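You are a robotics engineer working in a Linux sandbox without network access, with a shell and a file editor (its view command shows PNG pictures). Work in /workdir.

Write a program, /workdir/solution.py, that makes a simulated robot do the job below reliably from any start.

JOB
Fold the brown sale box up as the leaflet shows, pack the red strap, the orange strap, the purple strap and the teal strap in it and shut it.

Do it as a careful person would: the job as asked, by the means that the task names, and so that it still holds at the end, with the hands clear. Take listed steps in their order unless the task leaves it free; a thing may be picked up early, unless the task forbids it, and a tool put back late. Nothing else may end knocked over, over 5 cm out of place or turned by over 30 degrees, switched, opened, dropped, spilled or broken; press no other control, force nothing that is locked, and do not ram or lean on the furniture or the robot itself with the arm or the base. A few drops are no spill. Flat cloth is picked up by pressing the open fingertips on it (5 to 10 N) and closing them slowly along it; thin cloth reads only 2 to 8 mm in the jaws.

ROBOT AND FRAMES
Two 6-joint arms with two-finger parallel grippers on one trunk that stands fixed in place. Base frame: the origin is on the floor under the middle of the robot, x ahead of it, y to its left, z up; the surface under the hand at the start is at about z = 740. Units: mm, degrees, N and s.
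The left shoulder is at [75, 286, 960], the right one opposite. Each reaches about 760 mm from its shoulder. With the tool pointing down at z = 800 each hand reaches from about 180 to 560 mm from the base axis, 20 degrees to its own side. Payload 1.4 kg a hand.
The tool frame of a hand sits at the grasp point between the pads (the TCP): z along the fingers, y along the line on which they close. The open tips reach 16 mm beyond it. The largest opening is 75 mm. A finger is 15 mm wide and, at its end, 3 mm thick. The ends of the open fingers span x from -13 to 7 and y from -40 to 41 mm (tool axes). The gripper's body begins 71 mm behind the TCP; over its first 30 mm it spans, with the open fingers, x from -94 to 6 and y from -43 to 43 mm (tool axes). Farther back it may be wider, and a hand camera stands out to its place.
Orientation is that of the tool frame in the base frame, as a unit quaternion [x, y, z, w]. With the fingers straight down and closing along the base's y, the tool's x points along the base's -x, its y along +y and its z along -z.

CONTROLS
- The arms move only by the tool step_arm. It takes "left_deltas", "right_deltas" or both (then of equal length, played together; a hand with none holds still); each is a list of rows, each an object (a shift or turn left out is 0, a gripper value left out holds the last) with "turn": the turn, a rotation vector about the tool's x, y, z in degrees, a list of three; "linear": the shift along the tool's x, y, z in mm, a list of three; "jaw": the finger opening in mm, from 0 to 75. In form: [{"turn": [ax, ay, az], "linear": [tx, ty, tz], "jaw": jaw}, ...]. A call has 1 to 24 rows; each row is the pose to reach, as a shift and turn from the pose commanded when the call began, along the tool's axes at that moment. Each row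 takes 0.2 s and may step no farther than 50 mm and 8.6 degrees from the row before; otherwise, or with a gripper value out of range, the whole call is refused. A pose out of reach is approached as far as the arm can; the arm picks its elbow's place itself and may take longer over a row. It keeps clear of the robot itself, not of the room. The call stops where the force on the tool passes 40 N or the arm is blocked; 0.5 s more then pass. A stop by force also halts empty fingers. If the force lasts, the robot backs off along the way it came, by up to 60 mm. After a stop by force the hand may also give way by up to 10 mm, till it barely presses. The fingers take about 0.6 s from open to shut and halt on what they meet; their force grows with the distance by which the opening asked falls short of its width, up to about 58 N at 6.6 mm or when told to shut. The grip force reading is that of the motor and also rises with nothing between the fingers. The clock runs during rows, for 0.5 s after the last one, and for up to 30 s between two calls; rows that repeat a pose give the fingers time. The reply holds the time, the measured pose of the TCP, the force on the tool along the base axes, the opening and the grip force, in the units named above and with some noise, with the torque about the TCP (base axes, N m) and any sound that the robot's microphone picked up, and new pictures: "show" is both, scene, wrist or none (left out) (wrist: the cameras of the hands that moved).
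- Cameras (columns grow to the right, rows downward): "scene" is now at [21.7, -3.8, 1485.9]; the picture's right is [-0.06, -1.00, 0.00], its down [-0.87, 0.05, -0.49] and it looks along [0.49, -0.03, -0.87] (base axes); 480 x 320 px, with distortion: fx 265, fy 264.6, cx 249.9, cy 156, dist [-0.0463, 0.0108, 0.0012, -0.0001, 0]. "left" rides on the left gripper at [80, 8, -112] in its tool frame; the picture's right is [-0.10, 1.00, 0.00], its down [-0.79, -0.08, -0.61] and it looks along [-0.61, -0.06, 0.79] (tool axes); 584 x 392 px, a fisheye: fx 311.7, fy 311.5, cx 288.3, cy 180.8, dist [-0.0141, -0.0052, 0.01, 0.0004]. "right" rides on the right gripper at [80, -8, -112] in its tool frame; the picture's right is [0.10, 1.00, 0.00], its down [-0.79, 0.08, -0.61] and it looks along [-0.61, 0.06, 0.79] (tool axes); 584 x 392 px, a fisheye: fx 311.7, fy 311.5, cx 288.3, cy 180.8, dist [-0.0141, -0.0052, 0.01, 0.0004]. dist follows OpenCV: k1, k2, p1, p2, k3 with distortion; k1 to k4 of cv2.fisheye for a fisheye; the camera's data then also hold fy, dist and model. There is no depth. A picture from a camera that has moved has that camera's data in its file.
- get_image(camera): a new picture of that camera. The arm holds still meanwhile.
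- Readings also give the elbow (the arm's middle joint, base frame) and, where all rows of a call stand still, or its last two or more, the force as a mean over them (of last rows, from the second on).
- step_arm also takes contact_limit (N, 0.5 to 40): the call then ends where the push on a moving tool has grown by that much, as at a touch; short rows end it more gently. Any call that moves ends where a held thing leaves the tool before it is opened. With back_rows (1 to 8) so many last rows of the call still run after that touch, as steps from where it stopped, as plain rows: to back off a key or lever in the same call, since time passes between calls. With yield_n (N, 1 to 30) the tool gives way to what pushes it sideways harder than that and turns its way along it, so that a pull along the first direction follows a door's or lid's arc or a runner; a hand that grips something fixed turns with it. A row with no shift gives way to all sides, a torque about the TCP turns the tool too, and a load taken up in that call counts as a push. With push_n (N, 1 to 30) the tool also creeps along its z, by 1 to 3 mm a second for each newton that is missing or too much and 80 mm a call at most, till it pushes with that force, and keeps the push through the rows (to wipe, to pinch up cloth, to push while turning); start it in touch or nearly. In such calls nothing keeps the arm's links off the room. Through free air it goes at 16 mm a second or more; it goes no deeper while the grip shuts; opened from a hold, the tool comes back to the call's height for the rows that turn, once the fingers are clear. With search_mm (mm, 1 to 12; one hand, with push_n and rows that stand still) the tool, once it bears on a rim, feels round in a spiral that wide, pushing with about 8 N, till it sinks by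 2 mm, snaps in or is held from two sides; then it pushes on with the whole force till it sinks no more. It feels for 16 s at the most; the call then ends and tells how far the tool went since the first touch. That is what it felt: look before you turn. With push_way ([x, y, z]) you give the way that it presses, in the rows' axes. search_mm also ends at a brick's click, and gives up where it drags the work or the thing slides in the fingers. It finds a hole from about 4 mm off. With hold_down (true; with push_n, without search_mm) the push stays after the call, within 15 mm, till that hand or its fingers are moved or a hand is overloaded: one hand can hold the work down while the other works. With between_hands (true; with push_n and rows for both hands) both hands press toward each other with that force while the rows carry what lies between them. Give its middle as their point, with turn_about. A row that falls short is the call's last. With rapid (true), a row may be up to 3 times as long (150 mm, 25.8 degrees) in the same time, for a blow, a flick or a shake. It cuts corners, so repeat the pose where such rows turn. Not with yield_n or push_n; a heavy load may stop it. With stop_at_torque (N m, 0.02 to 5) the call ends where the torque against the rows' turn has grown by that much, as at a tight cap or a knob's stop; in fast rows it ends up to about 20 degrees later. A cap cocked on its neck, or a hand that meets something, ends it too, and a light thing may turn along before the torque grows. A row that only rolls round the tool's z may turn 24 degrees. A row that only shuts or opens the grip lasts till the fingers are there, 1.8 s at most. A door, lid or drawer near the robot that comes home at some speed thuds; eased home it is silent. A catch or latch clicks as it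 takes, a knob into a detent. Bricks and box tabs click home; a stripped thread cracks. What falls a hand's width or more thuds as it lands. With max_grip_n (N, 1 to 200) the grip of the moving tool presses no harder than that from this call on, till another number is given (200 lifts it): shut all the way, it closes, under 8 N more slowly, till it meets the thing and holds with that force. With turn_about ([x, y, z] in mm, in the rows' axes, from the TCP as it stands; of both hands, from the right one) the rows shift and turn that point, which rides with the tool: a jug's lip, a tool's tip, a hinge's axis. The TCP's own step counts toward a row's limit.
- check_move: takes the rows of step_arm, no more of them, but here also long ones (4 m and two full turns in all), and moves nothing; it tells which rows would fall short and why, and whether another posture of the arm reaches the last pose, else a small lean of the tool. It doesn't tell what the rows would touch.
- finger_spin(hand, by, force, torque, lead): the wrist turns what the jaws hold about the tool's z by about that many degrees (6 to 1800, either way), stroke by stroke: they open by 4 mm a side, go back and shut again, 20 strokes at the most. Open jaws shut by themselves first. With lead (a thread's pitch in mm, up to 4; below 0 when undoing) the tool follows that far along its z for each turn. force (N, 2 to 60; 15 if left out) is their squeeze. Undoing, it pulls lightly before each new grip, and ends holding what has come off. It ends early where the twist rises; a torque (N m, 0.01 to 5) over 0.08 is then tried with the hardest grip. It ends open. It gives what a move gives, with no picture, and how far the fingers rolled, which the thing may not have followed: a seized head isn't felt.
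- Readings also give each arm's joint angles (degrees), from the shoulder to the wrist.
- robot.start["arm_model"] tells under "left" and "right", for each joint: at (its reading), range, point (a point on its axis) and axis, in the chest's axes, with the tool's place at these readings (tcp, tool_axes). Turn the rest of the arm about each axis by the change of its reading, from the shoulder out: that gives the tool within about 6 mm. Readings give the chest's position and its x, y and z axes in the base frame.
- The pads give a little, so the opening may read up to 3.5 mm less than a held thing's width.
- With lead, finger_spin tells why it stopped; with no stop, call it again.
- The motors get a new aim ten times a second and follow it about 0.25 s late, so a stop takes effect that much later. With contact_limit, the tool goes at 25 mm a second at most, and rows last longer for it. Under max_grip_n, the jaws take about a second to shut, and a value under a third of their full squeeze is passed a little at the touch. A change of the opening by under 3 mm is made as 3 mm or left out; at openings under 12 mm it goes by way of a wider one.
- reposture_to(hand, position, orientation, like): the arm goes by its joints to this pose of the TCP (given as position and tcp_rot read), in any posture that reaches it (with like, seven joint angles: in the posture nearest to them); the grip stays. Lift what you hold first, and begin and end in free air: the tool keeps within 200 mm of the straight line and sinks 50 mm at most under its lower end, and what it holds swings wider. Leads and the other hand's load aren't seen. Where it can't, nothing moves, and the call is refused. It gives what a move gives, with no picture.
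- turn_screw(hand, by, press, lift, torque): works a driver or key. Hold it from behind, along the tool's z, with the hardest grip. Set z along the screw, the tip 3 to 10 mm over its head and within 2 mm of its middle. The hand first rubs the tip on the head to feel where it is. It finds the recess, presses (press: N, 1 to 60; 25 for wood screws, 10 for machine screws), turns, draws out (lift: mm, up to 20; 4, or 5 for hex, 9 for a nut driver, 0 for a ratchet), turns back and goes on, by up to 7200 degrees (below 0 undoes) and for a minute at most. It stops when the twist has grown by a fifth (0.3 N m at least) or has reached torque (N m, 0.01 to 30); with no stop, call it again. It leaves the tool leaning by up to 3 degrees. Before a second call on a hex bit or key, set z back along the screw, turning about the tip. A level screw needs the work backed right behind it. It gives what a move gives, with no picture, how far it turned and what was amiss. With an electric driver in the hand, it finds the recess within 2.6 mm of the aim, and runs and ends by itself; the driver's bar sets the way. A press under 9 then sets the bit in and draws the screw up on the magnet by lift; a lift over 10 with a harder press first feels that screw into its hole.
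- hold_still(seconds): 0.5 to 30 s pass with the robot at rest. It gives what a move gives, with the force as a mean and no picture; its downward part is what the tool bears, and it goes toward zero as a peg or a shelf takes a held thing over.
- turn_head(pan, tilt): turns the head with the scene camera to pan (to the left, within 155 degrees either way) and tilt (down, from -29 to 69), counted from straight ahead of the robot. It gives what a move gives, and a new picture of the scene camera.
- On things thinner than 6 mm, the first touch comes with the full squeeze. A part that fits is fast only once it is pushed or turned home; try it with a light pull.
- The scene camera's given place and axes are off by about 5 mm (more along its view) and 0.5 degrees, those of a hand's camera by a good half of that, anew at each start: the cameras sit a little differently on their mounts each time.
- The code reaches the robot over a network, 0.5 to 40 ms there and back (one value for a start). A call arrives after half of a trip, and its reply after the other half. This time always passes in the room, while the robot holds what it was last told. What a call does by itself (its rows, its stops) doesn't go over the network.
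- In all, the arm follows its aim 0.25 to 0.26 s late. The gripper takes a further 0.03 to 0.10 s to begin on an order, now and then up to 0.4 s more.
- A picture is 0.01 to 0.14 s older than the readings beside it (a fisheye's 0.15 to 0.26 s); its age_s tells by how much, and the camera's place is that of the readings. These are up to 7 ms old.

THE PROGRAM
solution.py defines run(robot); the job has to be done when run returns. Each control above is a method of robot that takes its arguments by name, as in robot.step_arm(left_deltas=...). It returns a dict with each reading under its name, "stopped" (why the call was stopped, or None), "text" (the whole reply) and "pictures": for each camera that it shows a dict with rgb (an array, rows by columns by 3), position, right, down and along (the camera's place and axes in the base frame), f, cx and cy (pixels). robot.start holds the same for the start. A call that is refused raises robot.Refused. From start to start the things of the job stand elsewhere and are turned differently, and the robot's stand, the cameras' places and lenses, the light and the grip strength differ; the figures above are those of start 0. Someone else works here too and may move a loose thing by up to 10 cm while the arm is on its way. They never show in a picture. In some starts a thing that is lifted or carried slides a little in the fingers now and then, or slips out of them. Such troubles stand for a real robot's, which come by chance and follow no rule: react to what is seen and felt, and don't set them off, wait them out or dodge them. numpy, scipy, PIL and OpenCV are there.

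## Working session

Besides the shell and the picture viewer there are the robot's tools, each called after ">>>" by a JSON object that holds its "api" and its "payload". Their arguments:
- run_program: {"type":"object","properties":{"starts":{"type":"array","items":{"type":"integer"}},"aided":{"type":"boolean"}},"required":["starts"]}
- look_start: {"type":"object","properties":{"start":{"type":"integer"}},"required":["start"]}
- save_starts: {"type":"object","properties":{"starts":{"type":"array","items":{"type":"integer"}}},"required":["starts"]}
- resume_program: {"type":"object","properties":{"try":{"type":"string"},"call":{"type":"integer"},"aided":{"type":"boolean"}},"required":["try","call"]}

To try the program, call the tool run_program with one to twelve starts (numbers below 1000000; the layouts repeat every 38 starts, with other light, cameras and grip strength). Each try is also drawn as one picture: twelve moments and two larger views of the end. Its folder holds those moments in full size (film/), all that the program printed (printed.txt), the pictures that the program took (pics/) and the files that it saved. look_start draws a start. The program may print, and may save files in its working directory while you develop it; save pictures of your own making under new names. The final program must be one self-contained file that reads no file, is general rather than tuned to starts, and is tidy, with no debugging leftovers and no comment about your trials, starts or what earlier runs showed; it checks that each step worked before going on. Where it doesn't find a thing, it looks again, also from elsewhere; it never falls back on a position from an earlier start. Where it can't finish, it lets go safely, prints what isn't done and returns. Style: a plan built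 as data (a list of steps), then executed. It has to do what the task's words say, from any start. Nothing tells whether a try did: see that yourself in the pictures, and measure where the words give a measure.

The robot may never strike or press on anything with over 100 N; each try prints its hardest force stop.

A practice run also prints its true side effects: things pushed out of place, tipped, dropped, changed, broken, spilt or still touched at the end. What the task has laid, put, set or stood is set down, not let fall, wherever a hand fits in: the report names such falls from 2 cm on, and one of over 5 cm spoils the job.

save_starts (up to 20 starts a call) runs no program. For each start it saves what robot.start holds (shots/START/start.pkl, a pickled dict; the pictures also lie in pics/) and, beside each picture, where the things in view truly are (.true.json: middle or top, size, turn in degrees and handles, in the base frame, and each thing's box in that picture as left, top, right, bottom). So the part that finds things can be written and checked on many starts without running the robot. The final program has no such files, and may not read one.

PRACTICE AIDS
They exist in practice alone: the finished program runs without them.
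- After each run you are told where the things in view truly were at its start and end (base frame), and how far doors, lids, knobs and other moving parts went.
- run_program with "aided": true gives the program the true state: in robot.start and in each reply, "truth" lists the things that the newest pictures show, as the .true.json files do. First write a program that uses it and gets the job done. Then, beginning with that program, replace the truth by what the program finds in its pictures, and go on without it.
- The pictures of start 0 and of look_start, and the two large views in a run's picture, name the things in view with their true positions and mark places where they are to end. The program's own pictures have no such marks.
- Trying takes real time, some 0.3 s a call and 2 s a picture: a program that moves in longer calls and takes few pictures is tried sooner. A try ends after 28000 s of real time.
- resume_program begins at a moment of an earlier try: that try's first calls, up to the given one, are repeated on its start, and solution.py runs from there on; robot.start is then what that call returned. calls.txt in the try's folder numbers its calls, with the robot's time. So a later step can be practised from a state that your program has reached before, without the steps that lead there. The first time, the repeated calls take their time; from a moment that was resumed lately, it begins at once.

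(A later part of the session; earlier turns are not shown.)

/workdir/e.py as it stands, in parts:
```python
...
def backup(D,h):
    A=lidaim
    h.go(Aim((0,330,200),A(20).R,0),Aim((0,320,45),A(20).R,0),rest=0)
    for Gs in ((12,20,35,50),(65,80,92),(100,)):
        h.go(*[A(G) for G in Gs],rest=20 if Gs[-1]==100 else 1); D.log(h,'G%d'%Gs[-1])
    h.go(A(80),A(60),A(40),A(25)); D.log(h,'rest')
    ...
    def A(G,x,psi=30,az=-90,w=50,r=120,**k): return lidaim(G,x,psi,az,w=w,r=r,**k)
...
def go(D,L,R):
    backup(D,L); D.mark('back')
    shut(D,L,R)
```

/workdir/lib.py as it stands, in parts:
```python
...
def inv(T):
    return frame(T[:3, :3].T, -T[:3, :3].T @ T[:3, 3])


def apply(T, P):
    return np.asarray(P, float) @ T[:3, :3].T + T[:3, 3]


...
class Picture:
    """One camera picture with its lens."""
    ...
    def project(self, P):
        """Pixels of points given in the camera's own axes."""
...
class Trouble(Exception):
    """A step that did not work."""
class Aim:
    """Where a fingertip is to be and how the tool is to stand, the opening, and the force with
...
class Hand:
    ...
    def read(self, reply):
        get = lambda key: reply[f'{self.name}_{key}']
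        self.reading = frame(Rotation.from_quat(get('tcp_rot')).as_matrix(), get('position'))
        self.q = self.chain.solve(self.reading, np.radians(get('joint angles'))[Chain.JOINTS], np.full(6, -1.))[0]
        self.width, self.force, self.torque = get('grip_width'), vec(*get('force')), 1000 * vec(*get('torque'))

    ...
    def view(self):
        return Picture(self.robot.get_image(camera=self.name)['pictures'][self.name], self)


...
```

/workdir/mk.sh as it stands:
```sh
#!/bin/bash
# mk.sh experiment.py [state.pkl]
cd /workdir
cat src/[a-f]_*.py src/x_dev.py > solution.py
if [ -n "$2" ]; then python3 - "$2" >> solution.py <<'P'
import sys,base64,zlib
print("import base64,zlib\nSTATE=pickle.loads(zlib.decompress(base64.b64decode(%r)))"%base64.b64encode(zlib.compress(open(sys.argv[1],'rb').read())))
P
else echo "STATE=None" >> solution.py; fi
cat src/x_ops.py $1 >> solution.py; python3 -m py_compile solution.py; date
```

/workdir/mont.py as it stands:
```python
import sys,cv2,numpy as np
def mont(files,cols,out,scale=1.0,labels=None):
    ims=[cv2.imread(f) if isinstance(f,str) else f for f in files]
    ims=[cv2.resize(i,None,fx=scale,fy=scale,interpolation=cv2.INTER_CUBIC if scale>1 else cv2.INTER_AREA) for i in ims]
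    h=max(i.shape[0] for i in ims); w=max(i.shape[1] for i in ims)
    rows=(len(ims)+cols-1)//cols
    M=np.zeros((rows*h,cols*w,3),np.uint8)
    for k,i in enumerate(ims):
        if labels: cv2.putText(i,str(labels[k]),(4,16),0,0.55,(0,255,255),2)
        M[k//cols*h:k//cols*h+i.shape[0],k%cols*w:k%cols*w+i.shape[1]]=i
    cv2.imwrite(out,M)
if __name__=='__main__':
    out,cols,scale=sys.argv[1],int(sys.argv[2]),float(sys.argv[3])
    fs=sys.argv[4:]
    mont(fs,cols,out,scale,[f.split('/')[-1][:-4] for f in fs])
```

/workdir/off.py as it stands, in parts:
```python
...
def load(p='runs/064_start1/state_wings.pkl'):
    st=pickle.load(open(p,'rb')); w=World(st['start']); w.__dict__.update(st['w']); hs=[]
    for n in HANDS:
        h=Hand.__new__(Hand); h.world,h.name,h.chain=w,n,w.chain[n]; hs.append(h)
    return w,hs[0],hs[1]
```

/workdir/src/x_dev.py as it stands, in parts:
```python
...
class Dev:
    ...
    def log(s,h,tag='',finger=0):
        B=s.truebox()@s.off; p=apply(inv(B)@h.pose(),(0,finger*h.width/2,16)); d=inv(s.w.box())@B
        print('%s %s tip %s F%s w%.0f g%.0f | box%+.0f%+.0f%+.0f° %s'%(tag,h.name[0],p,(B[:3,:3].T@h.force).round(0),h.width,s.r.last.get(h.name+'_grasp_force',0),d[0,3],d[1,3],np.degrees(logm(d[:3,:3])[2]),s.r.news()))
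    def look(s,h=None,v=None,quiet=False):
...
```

>>> {"api": "resume_program", "payload": {"try": "075_start1", "call": 653, "aided": true}}

```text
start 1: the program ran to its end; ended at 1258 s after 16 calls; force stops 0; side effects: sale box flap is still touched; picture: runs/077_start1/film.png
truly, at the start (base frame, mm): brown sale box middle [390.0, -96.0, 741.0], turned 1.0 degrees; red strap middle [642.0, 340.0, 750.0], turned 92.0 degrees; brown sale box inside top [390.0, -94.0, 743.0], turned 1.0 degrees; orange strap middle [520.0, 357.0, 750.0], turned -107.0 degrees; purple strap middle [430.0, -369.0, 750.0], turned 40.0 degrees; teal strap middle [517.0, -411.0, 750.0], turned 61.0 degrees; brown sale box left lid wing middle [289.0, 122.0, 741.0], turned to 0.0 degrees (shut 90.0, open 0.0); brown sale box lid middle [385.0, 121.0, 741.0], turned to 0.0 degrees (shut 90.0, open 0.0); brown sale box left back ear middle [282.0, 12.0, 741.0], turned to 0.0 degrees (shut 90.0, open 0.0); brown sale box back wall middle [387.0, 15.0, 741.0], turned to -0.0 degrees (shut 90.0, open 0.0); brown sale box left front ear middle [287.0, -211.0, 741.0], turned to -0.0 degrees (shut 90.0, open 0.0); brown sale box front wall middle [393.0, -207.0, 741.0], turned to -0.0 degrees (shut 90.0, open 0.0); brown sale box wall top middle [394.0, -235.0, 741.0], turned to -0.0 degrees (shut 90.0, open 0.0); brown sale box inner wall middle [395.0, -263.0, 741.0], turned to 0.0 degrees (shut 90.0, open 0.0); brown sale box lid flap middle [382.0, 222.0, 741.0], turned to 0.0 degrees (shut 90.0, open 0.0); brown sale box left side middle [284.0, -99.0, 741.0], turned to -0.0 degrees (shut 90.0, open 0.0)
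truly, at the end (base frame, mm): brown sale box middle [453.0, -290.0, 741.0], turned 27.0 degrees; red strap middle [642.0, 340.0, 750.0], turned 92.0 degrees; brown sale box inside top [452.0, -288.0, 743.0], turned 27.0 degrees; orange strap middle [520.0, 357.0, 750.0], turned -107.0 degrees; purple strap middle [451.0, -418.0, 750.0], turned 31.0 degrees; teal strap middle [517.0, -411.0, 750.0], turned 61.0 degrees; brown sale box lid flap middle [337.0, -62.0, 866.0], turned to 99.9 degrees (shut 90.0, open 0.0); brown sale box back wall middle [404.0, -194.0, 754.0], turned to 31.6 degrees (shut 90.0, open 0.0); brown sale box right back ear middle [462.0, -190.0, 766.0], turned to 87.0 degrees (shut 90.0, open 0.0); brown sale box left back ear middle [366.0, -239.0, 766.0], turned to 87.7 degrees (shut 90.0, open 0.0); brown sale box lid middle [363.0, -113.0, 809.0], turned to -0.7 degrees (shut 90.0, open 0.0); brown sale box left lid wing middle [287.0, -157.0, 824.0], turned to 55.2 degrees (shut 90.0, open 0.0); brown sale box right lid wing middle [433.0, -85.0, 827.0], turned to 94.5 degrees (shut 90.0, open 0.0); brown sale box right side middle [525.0, -253.0, 766.0], turned to 90.0 degrees (shut 90.0, open 0.0); brown sale box left side middle [380.0, -327.0, 766.0], turned to 89.8 degrees (shut 90.0, open 0.0); brown sale box wall top middle [490.0, -364.0, 791.0], turned to 87.8 degrees (shut 90.0, open 0.0)
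truly, parts that move: brown sale box left lid wing turns from 90 (shut) to 0 (open) degrees: 0 at the start, 0 to 55.3 on the way, 55.2 at the end; brown sale box lid turns from 90 (shut) to 0 (open) degrees: 0 at the start, -1.2 to 9.9 on the way, -0.7 at the end; brown sale box left back ear turns from 90 (shut) to 0 (open) degrees: 0 at the start, 0 to 89.3 on the way, 87.7 at the end; brown sale box back wall turns from 90 (shut) to 0 (open) degrees: -0 at the start, -0 to 86.1 on the way, 31.6 at the end; brown sale box left front ear turns from 90 (shut) to 0 (open) degrees: -0 at the start, -0 to -0 on the way, -0 at the end; brown sale box front wall turns from 90 (shut) to 0 (open) degrees: -0 at the start, -0 to 89.4 on the way, 89.4 at the end; brown sale box wall top turns from 90 (shut) to 0 (open) degrees: -0 at the start, -0 to 87.8 on the way, 87.8 at the end; brown sale box inner wall turns from 90 (shut) to 0 (open) degrees: 0 at the start, 0 to 91.4 on the way, 91.4 at the end
   !! stop stopped in row 19 (left hand): the arm was blocked; the commanded pose is now the measured one
G50 l tip [  0.5 211.5 139.1] F[ 0. -0. -3.] w0 g4 | box+1-4+0° W- 55 L 5 BE- 88 B 44 FE- 90 F 89 T 88 I 91 FL 94 S- 90 FE+ 90 S+ 90 W+ 95 BE+ 87
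G92 l tip [ -2.8  95.6 182.5] F[-3.  2. -1.] w0 g5 | box+2-9-1° L 10 BE- 89 B 80 BE+ 89
G100 l tip [ -2.8  76.3 181.6] F[-3.  3.  1.] w0 g4 | box+2-9-1° B 86
rest l tip [ -1.3 274.7  76.9] F[-3. -1.  1.] w0 g5 | box+2-20+0° L -0 BE- 88 B 37 BE+ 87
== mark back call 659
hold r tip [ 17.7 -79.6  60.8] F[-0. -0.  1.] w75 g0 | box+0+0+0° 
85 l tip [  0.8 106.8 181.9] F[-3.  2. -0.] w0 g4 | box-0-2+0° L 6 B 79 BE+ 89
      R [0. 0. 2.] [ 17.4 -79.3  60.8]
115 l tip [-60.8 237.5 146. ] F[0. 2. 2.] w50 g0 | box+44-178+23° L -1 B 32 FL 100 BE+ 87
      R [ 1. -0.  1.] [ 17.1 -78.8  60.5]
  look None 0.54 box [ 461.9 -289.9] 27.3 err [-8.  4.] -0.3 
TROUBLE the left hand does not reach that far
```

```bash
cd /workdir && head -24 runs/077_start1/printed.txt
```

```text
   !! stop stopped in row 19 (left hand): the arm was blocked; the commanded pose is now the measured one
G50 l tip [  0.5 211.5 139.1] F[ 0. -0. -3.] w0 g4 | box+1-4+0° W- 55 L 5 BE- 88 B 44 FE- 90 F 89 T 88 I 91 FL 94 S- 90 FE+ 90 S+ 90 W+ 95 BE+ 87
G92 l tip [ -2.8  95.6 182.5] F[-3.  2. -1.] w0 g5 | box+2-9-1° L 10 BE- 89 B 80 BE+ 89
G100 l tip [ -2.8  76.3 181.6] F[-3.  3.  1.] w0 g4 | box+2-9-1° B 86
rest l tip [ -1.3 274.7  76.9] F[-3. -1.  1.] w0 g5 | box+2-20+0° L -0 BE- 88 B 37 BE+ 87
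== mark back call 659
hold r tip [ 17.7 -79.6  60.8] F[-0. -0.  1.] w75 g0 | box+0+0+0° 
85 l tip [  0.8 106.8 181.9] F[-3.  2. -0.] w0 g4 | box-0-2+0° L 6 B 79 BE+ 89
      R [0. 0. 2.] [ 17.4 -79.3  60.8]
115 l tip [-60.8 237.5 146. ] F[0. 2. 2.] w50 g0 | box+44-178+23° L -1 B 32 FL 100 BE+ 87
      R [ 1. -0.  1.] [ 17.1 -78.8  60.5]
  look None 0.54 box [ 461.9 -289.9] 27.3 err [-8.  4.] -0.3 
TROUBLE the left hand does not reach that far
```

```bash
cd /workdir && tail -18 runs/077_start1/calls.txt | cut -c1-250; python3 mont.py v/a.png 3 0.9 runs/077_start1/film/0[0-5]*.png
```

```text
652 1217.1 s step_arm
653 1219.1 s step_arm
654 1223.6 s step_arm
655 1224.3 s reposture_to
656 1227.5 s step_arm
657 1229.9 s step_arm
658 1234.6 s step_arm
659 1238.6 s step_arm
660 1240.5 s step_arm
661 1242.4 s step_arm
662 1242.4 s get_image
663 1244.5 s step_arm
664 1245.8 s step_arm
665 1247.0 s step_arm
666 1248.3 s step_arm
667 1252.3 s step_arm
668 1257.5 s step_arm
669 1257.5 s get_image
```

View /workdir/v/a.png

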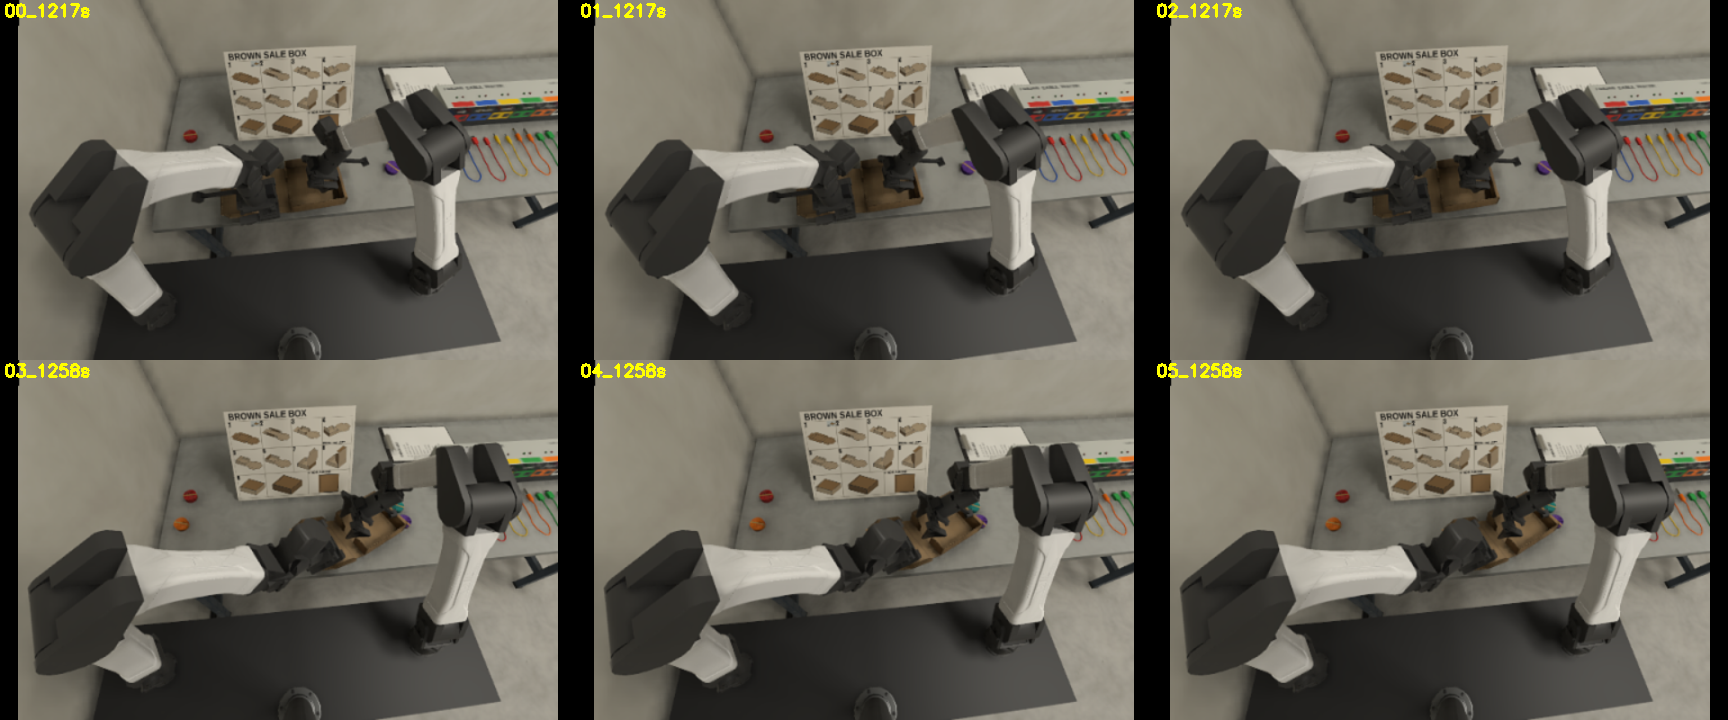

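```bash
cd /workdir && python3 - <<'P'
s=open('e.py').read()
s=s.replace("""    h.go(Aim((0,330,200),A(20).R,0),Aim((0,320,45),A(20).R,0),rest=0)
""","""    h.go(Aim((0,330,200),A(20).R,0),rest=2); D.log(h,'above'); print(np.degrees(h.q),np.degrees(h.sent-h.q))
    for z in (130,90,65,45):
        c=h.go(Aim((0,320,z),A(20).R,0),rest=1); D.log(h,'z%d'%z);  print(np.degrees(h.q),np.degrees(h.sent-h.q),D.r.last['left_elbow'])
        if c: D.look(); h.view(); raise Trouble(c)
""")
open('e.py','w').write(s)
P
./mk.sh e.py runs/075_start1/state_lifted.pkl
```

```text
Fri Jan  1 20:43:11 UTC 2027
```

>>> {"api": "resume_program", "payload": {"try": "075_start1", "call": 653, "aided": true}}

```text
start 1: the program crashed; ended at 1283 s after 34 calls; force stops 0; side effects: none; picture: runs/078_start1/film.png
truly, at the start (base frame, mm): brown sale box middle [390.0, -96.0, 741.0], turned 1.0 degrees; red strap middle [642.0, 340.0, 750.0], turned 92.0 degrees; brown sale box inside top [390.0, -94.0, 743.0], turned 1.0 degrees; orange strap middle [520.0, 357.0, 750.0], turned -107.0 degrees; purple strap middle [430.0, -369.0, 750.0], turned 40.0 degrees; teal strap middle [517.0, -411.0, 750.0], turned 61.0 degrees; brown sale box left lid wing middle [289.0, 122.0, 741.0], turned to 0.0 degrees (shut 90.0, open 0.0); brown sale box lid middle [385.0, 121.0, 741.0], turned to 0.0 degrees (shut 90.0, open 0.0); brown sale box left back ear middle [282.0, 12.0, 741.0], turned to 0.0 degrees (shut 90.0, open 0.0); brown sale box back wall middle [387.0, 15.0, 741.0], turned to -0.0 degrees (shut 90.0, open 0.0); brown sale box left front ear middle [287.0, -211.0, 741.0], turned to -0.0 degrees (shut 90.0, open 0.0); brown sale box front wall middle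 [393.0, -207.0, 741.0], turned to -0.0 degrees (shut 90.0, open 0.0); brown sale box wall top middle [394.0, -235.0, 741.0], turned to -0.0 degrees (shut 90.0, open 0.0); brown sale box inner wall middle [395.0, -263.0, 741.0], turned to 0.0 degrees (shut 90.0, open 0.0); brown sale box lid flap middle [382.0, 222.0, 741.0], turned to 0.0 degrees (shut 90.0, open 0.0); brown sale box left side middle [284.0, -99.0, 741.0], turned to -0.0 degrees (shut 90.0, open 0.0)
truly, at the end (base frame, mm): brown sale box middle [392.0, -93.0, 742.0], turned 3.0 degrees; red strap middle [642.0, 340.0, 750.0], turned 92.0 degrees; orange strap middle [520.0, 357.0, 750.0], turned -107.0 degrees; purple strap middle [430.0, -369.0, 750.0], turned 40.0 degrees; brown sale box wall top middle [396.0, -176.0, 791.0], turned to 87.8 degrees (shut 90.0, open 0.0); brown sale box front wall middle [397.0, -179.0, 766.0], turned to 89.4 degrees (shut 90.0, open 0.0); brown sale box inner wall middle [396.0, -172.0, 767.0], turned to 91.4 degrees (shut 90.0, open 0.0); brown sale box lid flap middle [396.0, -167.0, 764.0], turned to 94.2 degrees (shut 90.0, open 0.0); brown sale box lid middle [392.0, -88.0, 787.0], turned to 91.9 degrees (shut 90.0, open 0.0); brown sale box back wall middle [387.0, -6.0, 766.0], turned to 90.5 degrees (shut 90.0, open 0.0); brown sale box left back ear middle [333.0, -12.0, 766.0], turned to 90.0 degrees (shut 90.0, open 0.0); brown sale box right back ear middle [441.0, -7.0, 766.0], turned to 90.0 degrees (shut 90.0, open 0.0); brown sale box left lid wing middle [314.0, -95.0, 768.0], turned to 87.9 degrees (shut 90.0, open 0.0); brown sale box left side middle [310.0, -97.0, 766.0], turned to 89.8 degrees (shut 90.0, open 0.0); brown sale box right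 lid wing middle [467.0, -86.0, 768.0], turned to 94.6 degrees (shut 90.0, open 0.0); brown sale box right side middle [473.0, -88.0, 766.0], turned to 90.0 degrees (shut 90.0, open 0.0)
truly, parts that move: brown sale box left lid wing turns from 90 (shut) to 0 (open) degrees: 0 at the start, 0 to 88 on the way, 87.9 at the end; brown sale box lid turns from 90 (shut) to 0 (open) degrees: 0 at the start, -1.2 to 91.9 on the way, 91.9 at the end; brown sale box left back ear turns from 90 (shut) to 0 (open) degrees: 0 at the start, 0 to 90.1 on the way, 90 at the end; brown sale box back wall turns from 90 (shut) to 0 (open) degrees: -0 at the start, -0 to 90.5 on the way, 90.5 at the end; brown sale box left front ear turns from 90 (shut) to 0 (open) degrees: -0 at the start, -0 to -0 on the way, -0 at the end; brown sale box front wall turns from 90 (shut) to 0 (open) degrees: -0 at the start, -0 to 89.7 on the way, 89.4 at the end; brown sale box wall top turns from 90 (shut) to 0 (open) degrees: -0 at the start, -0 to 87.8 on the way, 87.8 at the end; brown sale box inner wall turns from 90 (shut) to 0 (open) degrees: 0 at the start, 0 to 91.4 on the way, 91.4 at the end
5]
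x-33 l tip [-75.1  16.3 144.5] F[-5.  2.  1.] w50 g1 | box+0-0-0° W- 82 L 26
      R [ 1. -0. 16.] [  2.1 -83.6  55.6]
== mark winged call 674
G135 l tip [-73.8 -11.8 117.4] F[-3.  5.  1.] w50 g1 | box+0-0-0° W- 87 L 45
      R [-0. -0. 16.] [  2.2 -83.6  55.6]
G152 l tip [-73.4 -29.8  87.2] F[-4.  4.  1.] w50 g0 | box+0-0-0° W- 88 L 63
      R [ 0. -1. 18.] [  2.2 -83.6  55.6]
free l tip [-31.  -23.5 111.7] F[ 3. -1. -1.] w50 g0 | box+0-0-0° 
      R [ 0.  0. 16.] [  2.2 -83.5  55.6]
  look None 0.91 box [398.4 -91.6] 2.6 err [-7.4 -0. ] 0.4 
G162 l tip [-29.7 -31.   96.2] F[-3.  4.  2.] w50 g0 | box+0-0+0° L 72 FL 101
      R [-0. -0. 17.] [  1.4 -82.6  55.6]
G168 l tip [-30.1 -34.6  83.5] F[-2.  3.  2.] w50 g0 | box+0-0+0° L 78
      R [ 1. -1. 16.] [  1.4 -82.6  55.6]
G173 l tip [-29.5 -37.   74.1] F[-1.  2.  2.] w50 g0 | box+0-0+0° L 83 FL 102
      R [ 0. -0. 17.] [  1.6 -83.1  55.6]
== mark tucked call 681
pressed l tip [-30.7 -35.5  52.9] F[-1.  1. 10.] w50 g0 | box+1-1+0° L 92 FL 94
      R [ 1.  1. -2.] [   0.4 -126.5   77.6]
off l tip [-28.7 -40.8  60.9] F[ 0. -0. -2.] w50 g0 | box+1-1+0° 
      R [-0.  1. -2.] [   0.5 -126.5   77.7]
  look None 0.93 box [399.9 -92.2] 2.6 err [-7.9 -0.4] 0.4 BE+ 90
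off l tip [-30.4  41.4 114.7] F[ 2. -3. -1.] w50 g0 | box+0+0-0° 
Traceback (most recent call last):
  File "solution.py", line 641, in run
    try: go(D,D.L,D.R)
         ~~^^^^^^^^^^^
  File "solution.py", line 917, in go
    shut(D,L,R)
    ~~~~^^^^^^^
  File "solution.py", line 913, in shut
    h.go(A(181,20,0,out=8,speed=30)); lg('off'); h.go(A(181,20,0,out=60,r=40)); D.look(); lg('off')
                                                                                          ~~^^^^^^^
  File "solution.py", line 899, in lg
    def lg(t): D.log(h,t,-1); R.read(D.r.last); print('      R',R.force.round(),tipof(D,R,(0,0,16)))
                              ~~~~~~^^^^^^^^^^
  File "solution.py", line 461, in read
    self.reading = frame(Rotation.from_quat(get('tcp_rot')).as_matrix(), get('position'))
                                            ~~~^^^^^^^^^^^
  File "solution.py", line 460, in <lambda>
    get = lambda key: reply[f'{self.name}_{key}']
                      ~~~~~^^^^^^^^^^^^^^^^^^^^^^
KeyError: 'right_tcp_rot'
```

```bash
cd /workdir && head -24 runs/078_start1/printed.txt
```

```text
above l tip [  0.9 325.9 199.1] F[-4. -4. -0.] w0 g5 | box+0+0+0° W- 55 L -1 BE- 88 B 17 FE- 90 F 89 T 88 I 91 FL 94 S- 90 FE+ 90 S+ 90 W+ 95 BE+ 87
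[-15.6  32.6  92.9  79.1  30.2 -22.9] [-0.9  0.5  0.2  0.6 -0.3 -0.2]
z130 l tip [  0.4 319.8 129.1] F[-1.  0.  2.] w0 g4 | box+0+0+0° 
[-14.8  38.7 100.3  63.5  29.8 -20.7] [ 0.2  0.5  0.7 -0.9 -0.5  0.5] [238.9, 347.0, 1166.0]
z90 l tip [ -0.5 318.4  89.6] F[0. 1. 1.] w0 g4 | box+0+0+0° 
[-14.6  43.9 102.1  56.5  29.7 -20.6] [ 0.   0.6  0.5 -0.9 -0.3  0.3] [256.1, 351.1, 1150.0]
z65 l tip [ -2.3 318.8  64.8] F[ 0. -0.  2.] w0 g4 | box+0+0+0° 
[-14.7  47.7 102.5  52.9  29.8 -20.6] [ 0.1  0.7  0.4 -1.2 -0.5  0.4] [267.9, 354.8, 1138.1]
z45 l tip [ -2.7 318.9  44.2] F[-3. -1.  2.] w0 g4 | box+0+0+0° 
[-14.7  50.9 102.3  49.8  29.8 -20.7] [ 0.1  0.6 -0.2 -1.1 -0.5  0.4] [277.1, 356.9, 1126.8]
G50 l tip [  0.2 208.  138. ] F[ 0.  1. -2.] w0 g4 | box+0+0+0° L 5 B 45
G92 l tip [  1.2  85.3 180.8] F[-2.  2. -2.] w0 g5 | box+0+0+0° L 10 BE- 89 B 83 BE+ 89
G100 l tip [  0.9  66.3 180. ] F[-3.  3.  0.] w0 g5 | box+0+0+0° B 89
rest l tip [  1.6 253.7  77.7] F[-3. -2.  1.] w0 g4 | box+0+0+0° L -0 BE- 88 B 38 BE+ 87
== mark back call 662
hold r tip [ -1.4 -82.4  55.5] F[-0. -1. 16.] w75 g0 | box+0-0+0° 
85 l tip [  2.  107.8 181.9] F[-3.  2. -0.] w0 g4 | box+0-0+0° L 5 B 80 BE+ 89
      R [-0. -0. 17.] [ -0.9 -82.1  55.5]
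115 l tip [-99.8  19.9 143.1] F[1. 0. 3.] w50 g1 | box+0-0+0° L 24 BE- 90 B 90
      R [ 1. -0. 17.] [ -0.9 -81.8  55.6]
  look None 0.59 box [397.6 -90.8] 2.6 err [-6.6 -0.9] 0.4 
x-45 l tip [-84.1  18.8 145. ] F[-3.  3.  0.] w50 g0 | box+0-0-0° W- 64
      R [ 0.  0. 16.] [  2.  -83.5  55.5]
x-33 l tip [-75.1  16.3 144.5] F[-5.  2.  1.] w50 g1 | box+0-0-0° W- 82 L 26
```

```bash
cd /workdir && tail -3 runs/078_start1/calls.txt; cat > solution.py <<'E'
def run(robot):
    for i in range(3):
        robot.hold_still(seconds=25)
        r=robot.get_image(camera='scene')
        print([(t['name'][15:],t['now']) for t in r['truth'] if 'now' in t and ('lid' in t['name'] or 'back wall' in t['name'])])
E
```

```text
685 1281.1 s step_arm
686 1283.3 s step_arm
687 1283.3 s get_image
```

>>> {"api": "resume_program", "payload": {"try": "078_start1", "call": 687, "aided": true}}

```text
start 1: the program ran to its end; ended at 1360 s after 6 calls; force stops 0; side effects: none; picture: runs/079_start1/film.png
truly, at the start (base frame, mm): brown sale box middle [390.0, -96.0, 741.0], turned 1.0 degrees; red strap middle [642.0, 340.0, 750.0], turned 92.0 degrees; brown sale box inside top [390.0, -94.0, 743.0], turned 1.0 degrees; orange strap middle [520.0, 357.0, 750.0], turned -107.0 degrees; purple strap middle [430.0, -369.0, 750.0], turned 40.0 degrees; teal strap middle [517.0, -411.0, 750.0], turned 61.0 degrees; brown sale box left lid wing middle [289.0, 122.0, 741.0], turned to 0.0 degrees (shut 90.0, open 0.0); brown sale box lid middle [385.0, 121.0, 741.0], turned to 0.0 degrees (shut 90.0, open 0.0); brown sale box left back ear middle [282.0, 12.0, 741.0], turned to 0.0 degrees (shut 90.0, open 0.0); brown sale box back wall middle [387.0, 15.0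, 741.0], turned to -0.0 degrees (shut 90.0, open 0.0); brown sale box left front ear middle [287.0, -211.0, 741.0], turned to -0.0 degrees (shut 90.0, open 0.0); brown sale box front wall middle [393.0, -207.0, 741.0], turned to -0.0 degrees (shut 90.0, open 0.0); brown sale box wall top middle [394.0, -235.0, 741.0], turned to -0.0 degrees (shut 90.0, open 0.0); brown sale box inner wall middle [395.0, -263.0, 741.0], turned to 0.0 degrees (shut 90.0, open 0.0); brown sale box lid flap middle [382.0, 222.0, 741.0], turned to 0.0 degrees (shut 90.0, open 0.0); brown sale box left side middle [284.0, -99.0, 741.0], turned to -0.0 degrees (shut 90.0, open 0.0)
truly, at the end (base frame, mm): brown sale box middle [392.0, -93.0, 742.0], turned 3.0 degrees; red strap middle [642.0, 340.0, 750.0], turned 92.0 degrees; orange strap middle [520.0, 357.0, 750.0], turned -107.0 degrees; purple strap middle [430.0, -369.0, 750.0], turned 40.0 degrees; brown sale box wall top middle [396.0, -176.0, 791.0], turned to 87.8 degrees (shut 90.0, open 0.0); brown sale box front wall middle [397.0, -179.0, 766.0], turned to 89.4 degrees (shut 90.0, open 0.0); brown sale box inner wall middle [396.0, -172.0, 767.0], turned to 91.4 degrees (shut 90.0, open 0.0); brown sale box lid flap middle [396.0, -167.0, 764.0], turned to 94.2 degrees (shut 90.0, open 0.0); brown sale box lid middle [392.0, -88.0, 787.0], turned to 91.9 degrees (shut 90.0, open 0.0); brown sale box back wall middle [387.0, -6.0, 766.0], turned to 90.5 degrees (shut 90.0, open 0.0); brown sale box left back ear middle [333.0, -12.0, 766.0], turned to 90.0 degrees (shut 90.0, open 0.0); brown sale box right back ear middle [441.0, -7.0, 766.0], turned to 90.0 degrees (shut 90.0, open 0.0); brown sale box left lid wing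 middle [314.0, -95.0, 768.0], turned to 87.9 degrees (shut 90.0, open 0.0); brown sale box left side middle [310.0, -97.0, 766.0], turned to 89.8 degrees (shut 90.0, open 0.0); brown sale box right lid wing middle [467.0, -86.0, 768.0], turned to 94.6 degrees (shut 90.0, open 0.0); brown sale box right side middle [473.0, -88.0, 766.0], turned to 90.0 degrees (shut 90.0, open 0.0)
truly, parts that move: brown sale box left lid wing turns from 90 (shut) to 0 (open) degrees: 0 at the start, 0 to 88 on the way, 87.9 at the end; brown sale box lid turns from 90 (shut) to 0 (open) degrees: 0 at the start, -1.2 to 91.9 on the way, 91.9 at the end; brown sale box left back ear turns from 90 (shut) to 0 (open) degrees: 0 at the start, 0 to 90.1 on the way, 90 at the end; brown sale box back wall turns from 90 (shut) to 0 (open) degrees: -0 at the start, -0 to 90.5 on the way, 90.5 at the end; brown sale box left front ear turns from 90 (shut) to 0 (open) degrees: -0 at the start, -0 to -0 on the way, -0 at the end; brown sale box front wall turns from 90 (shut) to 0 (open) degrees: -0 at the start, -0 to 89.7 on the way, 89.4 at the end; brown sale box wall top turns from 90 (shut) to 0 (open) degrees: -0 at the start, -0 to 87.8 on the way, 87.8 at the end; brown sale box inner wall turns from 90 (shut) to 0 (open) degrees: 0 at the start, 0 to 91.4 on the way, 91.4 at the end
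[('lid flap', 94.2), ('lid', 91.9), ('back wall', 90.5), ('left lid wing', 87.9), ('right lid wing', 94.6)]
[('lid flap', 94.2), ('lid', 91.9), ('back wall', 90.5), ('left lid wing', 87.9), ('right lid wing', 94.6)]
[('lid flap', 94.2), ('lid', 91.9), ('back wall', 90.5), ('left lid wing', 87.9), ('right lid wing', 94.6)]
```

```bash
cd /workdir && python3 - <<'P'
import pickle,glob,numpy as np
for f in sorted(glob.glob('runs/*/views.pkl')):
    v=pickle.load(open(f,'rb'))
    if len(v)>5: print(f[5:8],len(v),''.join((x[1] or 's')[0] for x in v))
P
ls runs | head -30 | tr '\n' ' '
```

```text
023 12 slllrrrrrrrs
028 11 rrrrrrrslrs
030 18 slllrrrrrrrrrrrrrr
033 6 rllrrs
034 10 lrrrllrrrs
035 10 lrrrllrrrs
040 13 rrlrrrllrrlrs
041 14 lrrrrrllrrrlrs
043 14 lrrrrrllrrrlrs
044 12 rrrlrrrlllrs
045 8 lrrrrlll
047 8 rrrlllrr
048 11 rrrrlllrrlr
053 15 lllllllllllllll
055 12 llllllllllll
056 11 lllllllllll
057 8 llllllll
058 11 lllllllllll
059 11 sllllllllls
061 8 llllllls
063 8 llllllls
067 7 rlssssr
070 7 lrlssrs
071 8 llrlssrs
073 8 rlllssrs
074 12 lrlssrssssss
075 8 rlssrsss
003_start0 004_start0 005_start4 006_start4 007_start4 008_start4 009_start4 010_start4 011_start4 012_start4 013_start4 014_start15 015_start4 016_start4 017_start4 018_start4 019_start4 020_start13 020_start4 021_start4 022_start4 023_start13 024_start13 025_start13 026_start13 027_start13 028_start13 029_start13 030_start1 031_start1 
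```

```bash
cd /workdir && cat > t2.py <<'E'
import pickle,glob,sys,numpy as np
from mont import mont
ims=[]
for a in sys.argv[1:]:
    r,i=a.split(':'); v=pickle.load(open(glob.glob('runs/%s*/views.pkl'%r)[0],'rb'))[int(i)]
    ims.append(np.clip(np.asarray(v[0]['rgb'])[...,::-1]*1.3,0,255).astype(np.uint8).copy())
mont(ims,3,'v/a.png',1,sys.argv[1:])
E
python3 t2.py 048:1 048:3 048:6 048:7 048:8 048:10 053:3 064:1 059:0
```

```text
(no output)
```

View /workdir/v/a.png

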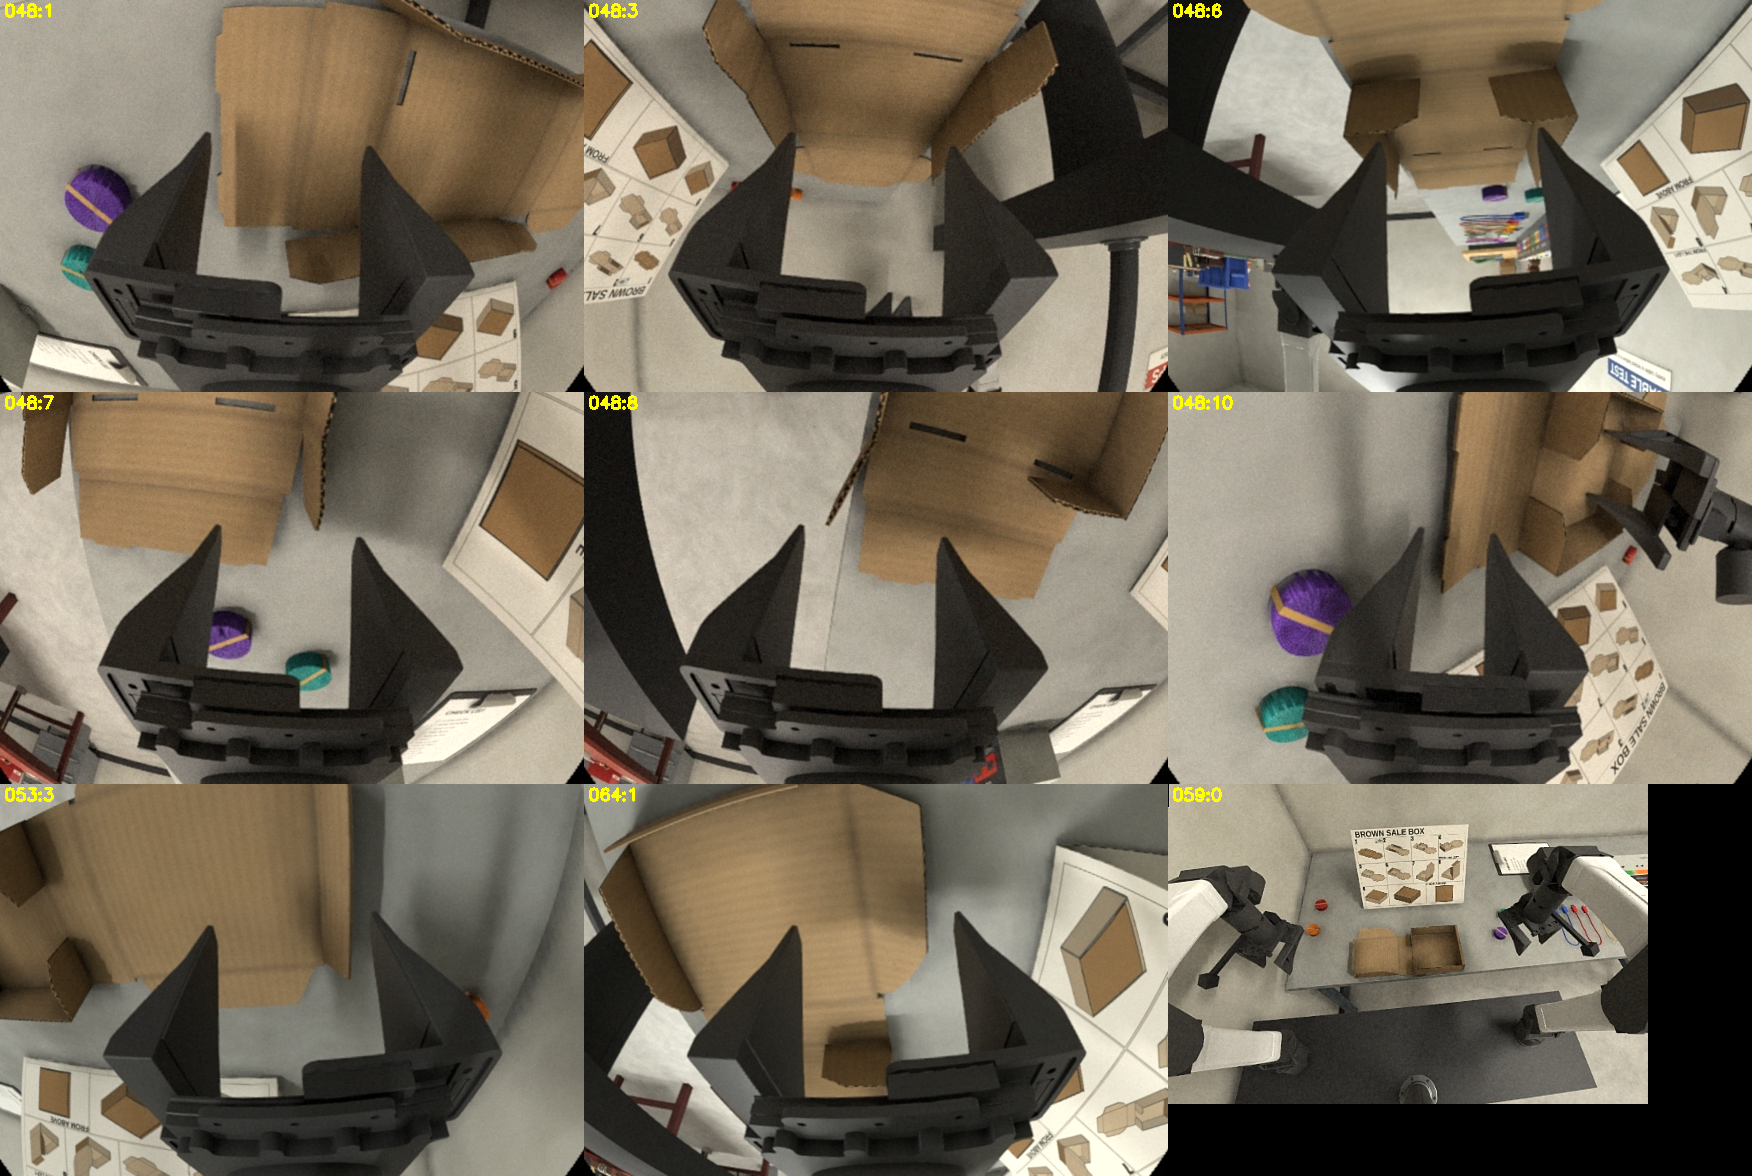

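```bash
cd /workdir && cat > t3.py <<'E'
from lib import *
import pickle,sys
from mont import mont
ims=[]
for s in map(int,sys.argv[1:]):
    st=pickle.load(open(f'shots/{s}/start.pkl','rb')); P=Picture(st['pictures']['scene'])
    g=np.stack(np.meshgrid(np.arange(860,80,-3.),np.arange(660,-660,-3.),indexing='ij'),-1); G=np.dstack([g,np.full(g.shape[:2],740.)])
    uv=P.project(apply(inv(P.pose),G)).astype(np.float32)
    im=cv2.remap(P.rgb,uv[...,0],uv[...,1],cv2.INTER_LINEAR); im=np.clip(im*150/np.percentile(im,70),0,255).astype(np.uint8)[...,::-1].copy()
    for x in (200,300,400,500,600,700): cv2.line(im,(0,(860-x)//3),(8,(860-x)//3),(0,255,0))
    ims.append(im)
mont(ims,4,'v/a.png',1,sys.argv[1:])
E
python3 t3.py 26 23 11 34 9 35 3 6 10 17 24 20 30 22 29 2
```

```text
(no output)
```

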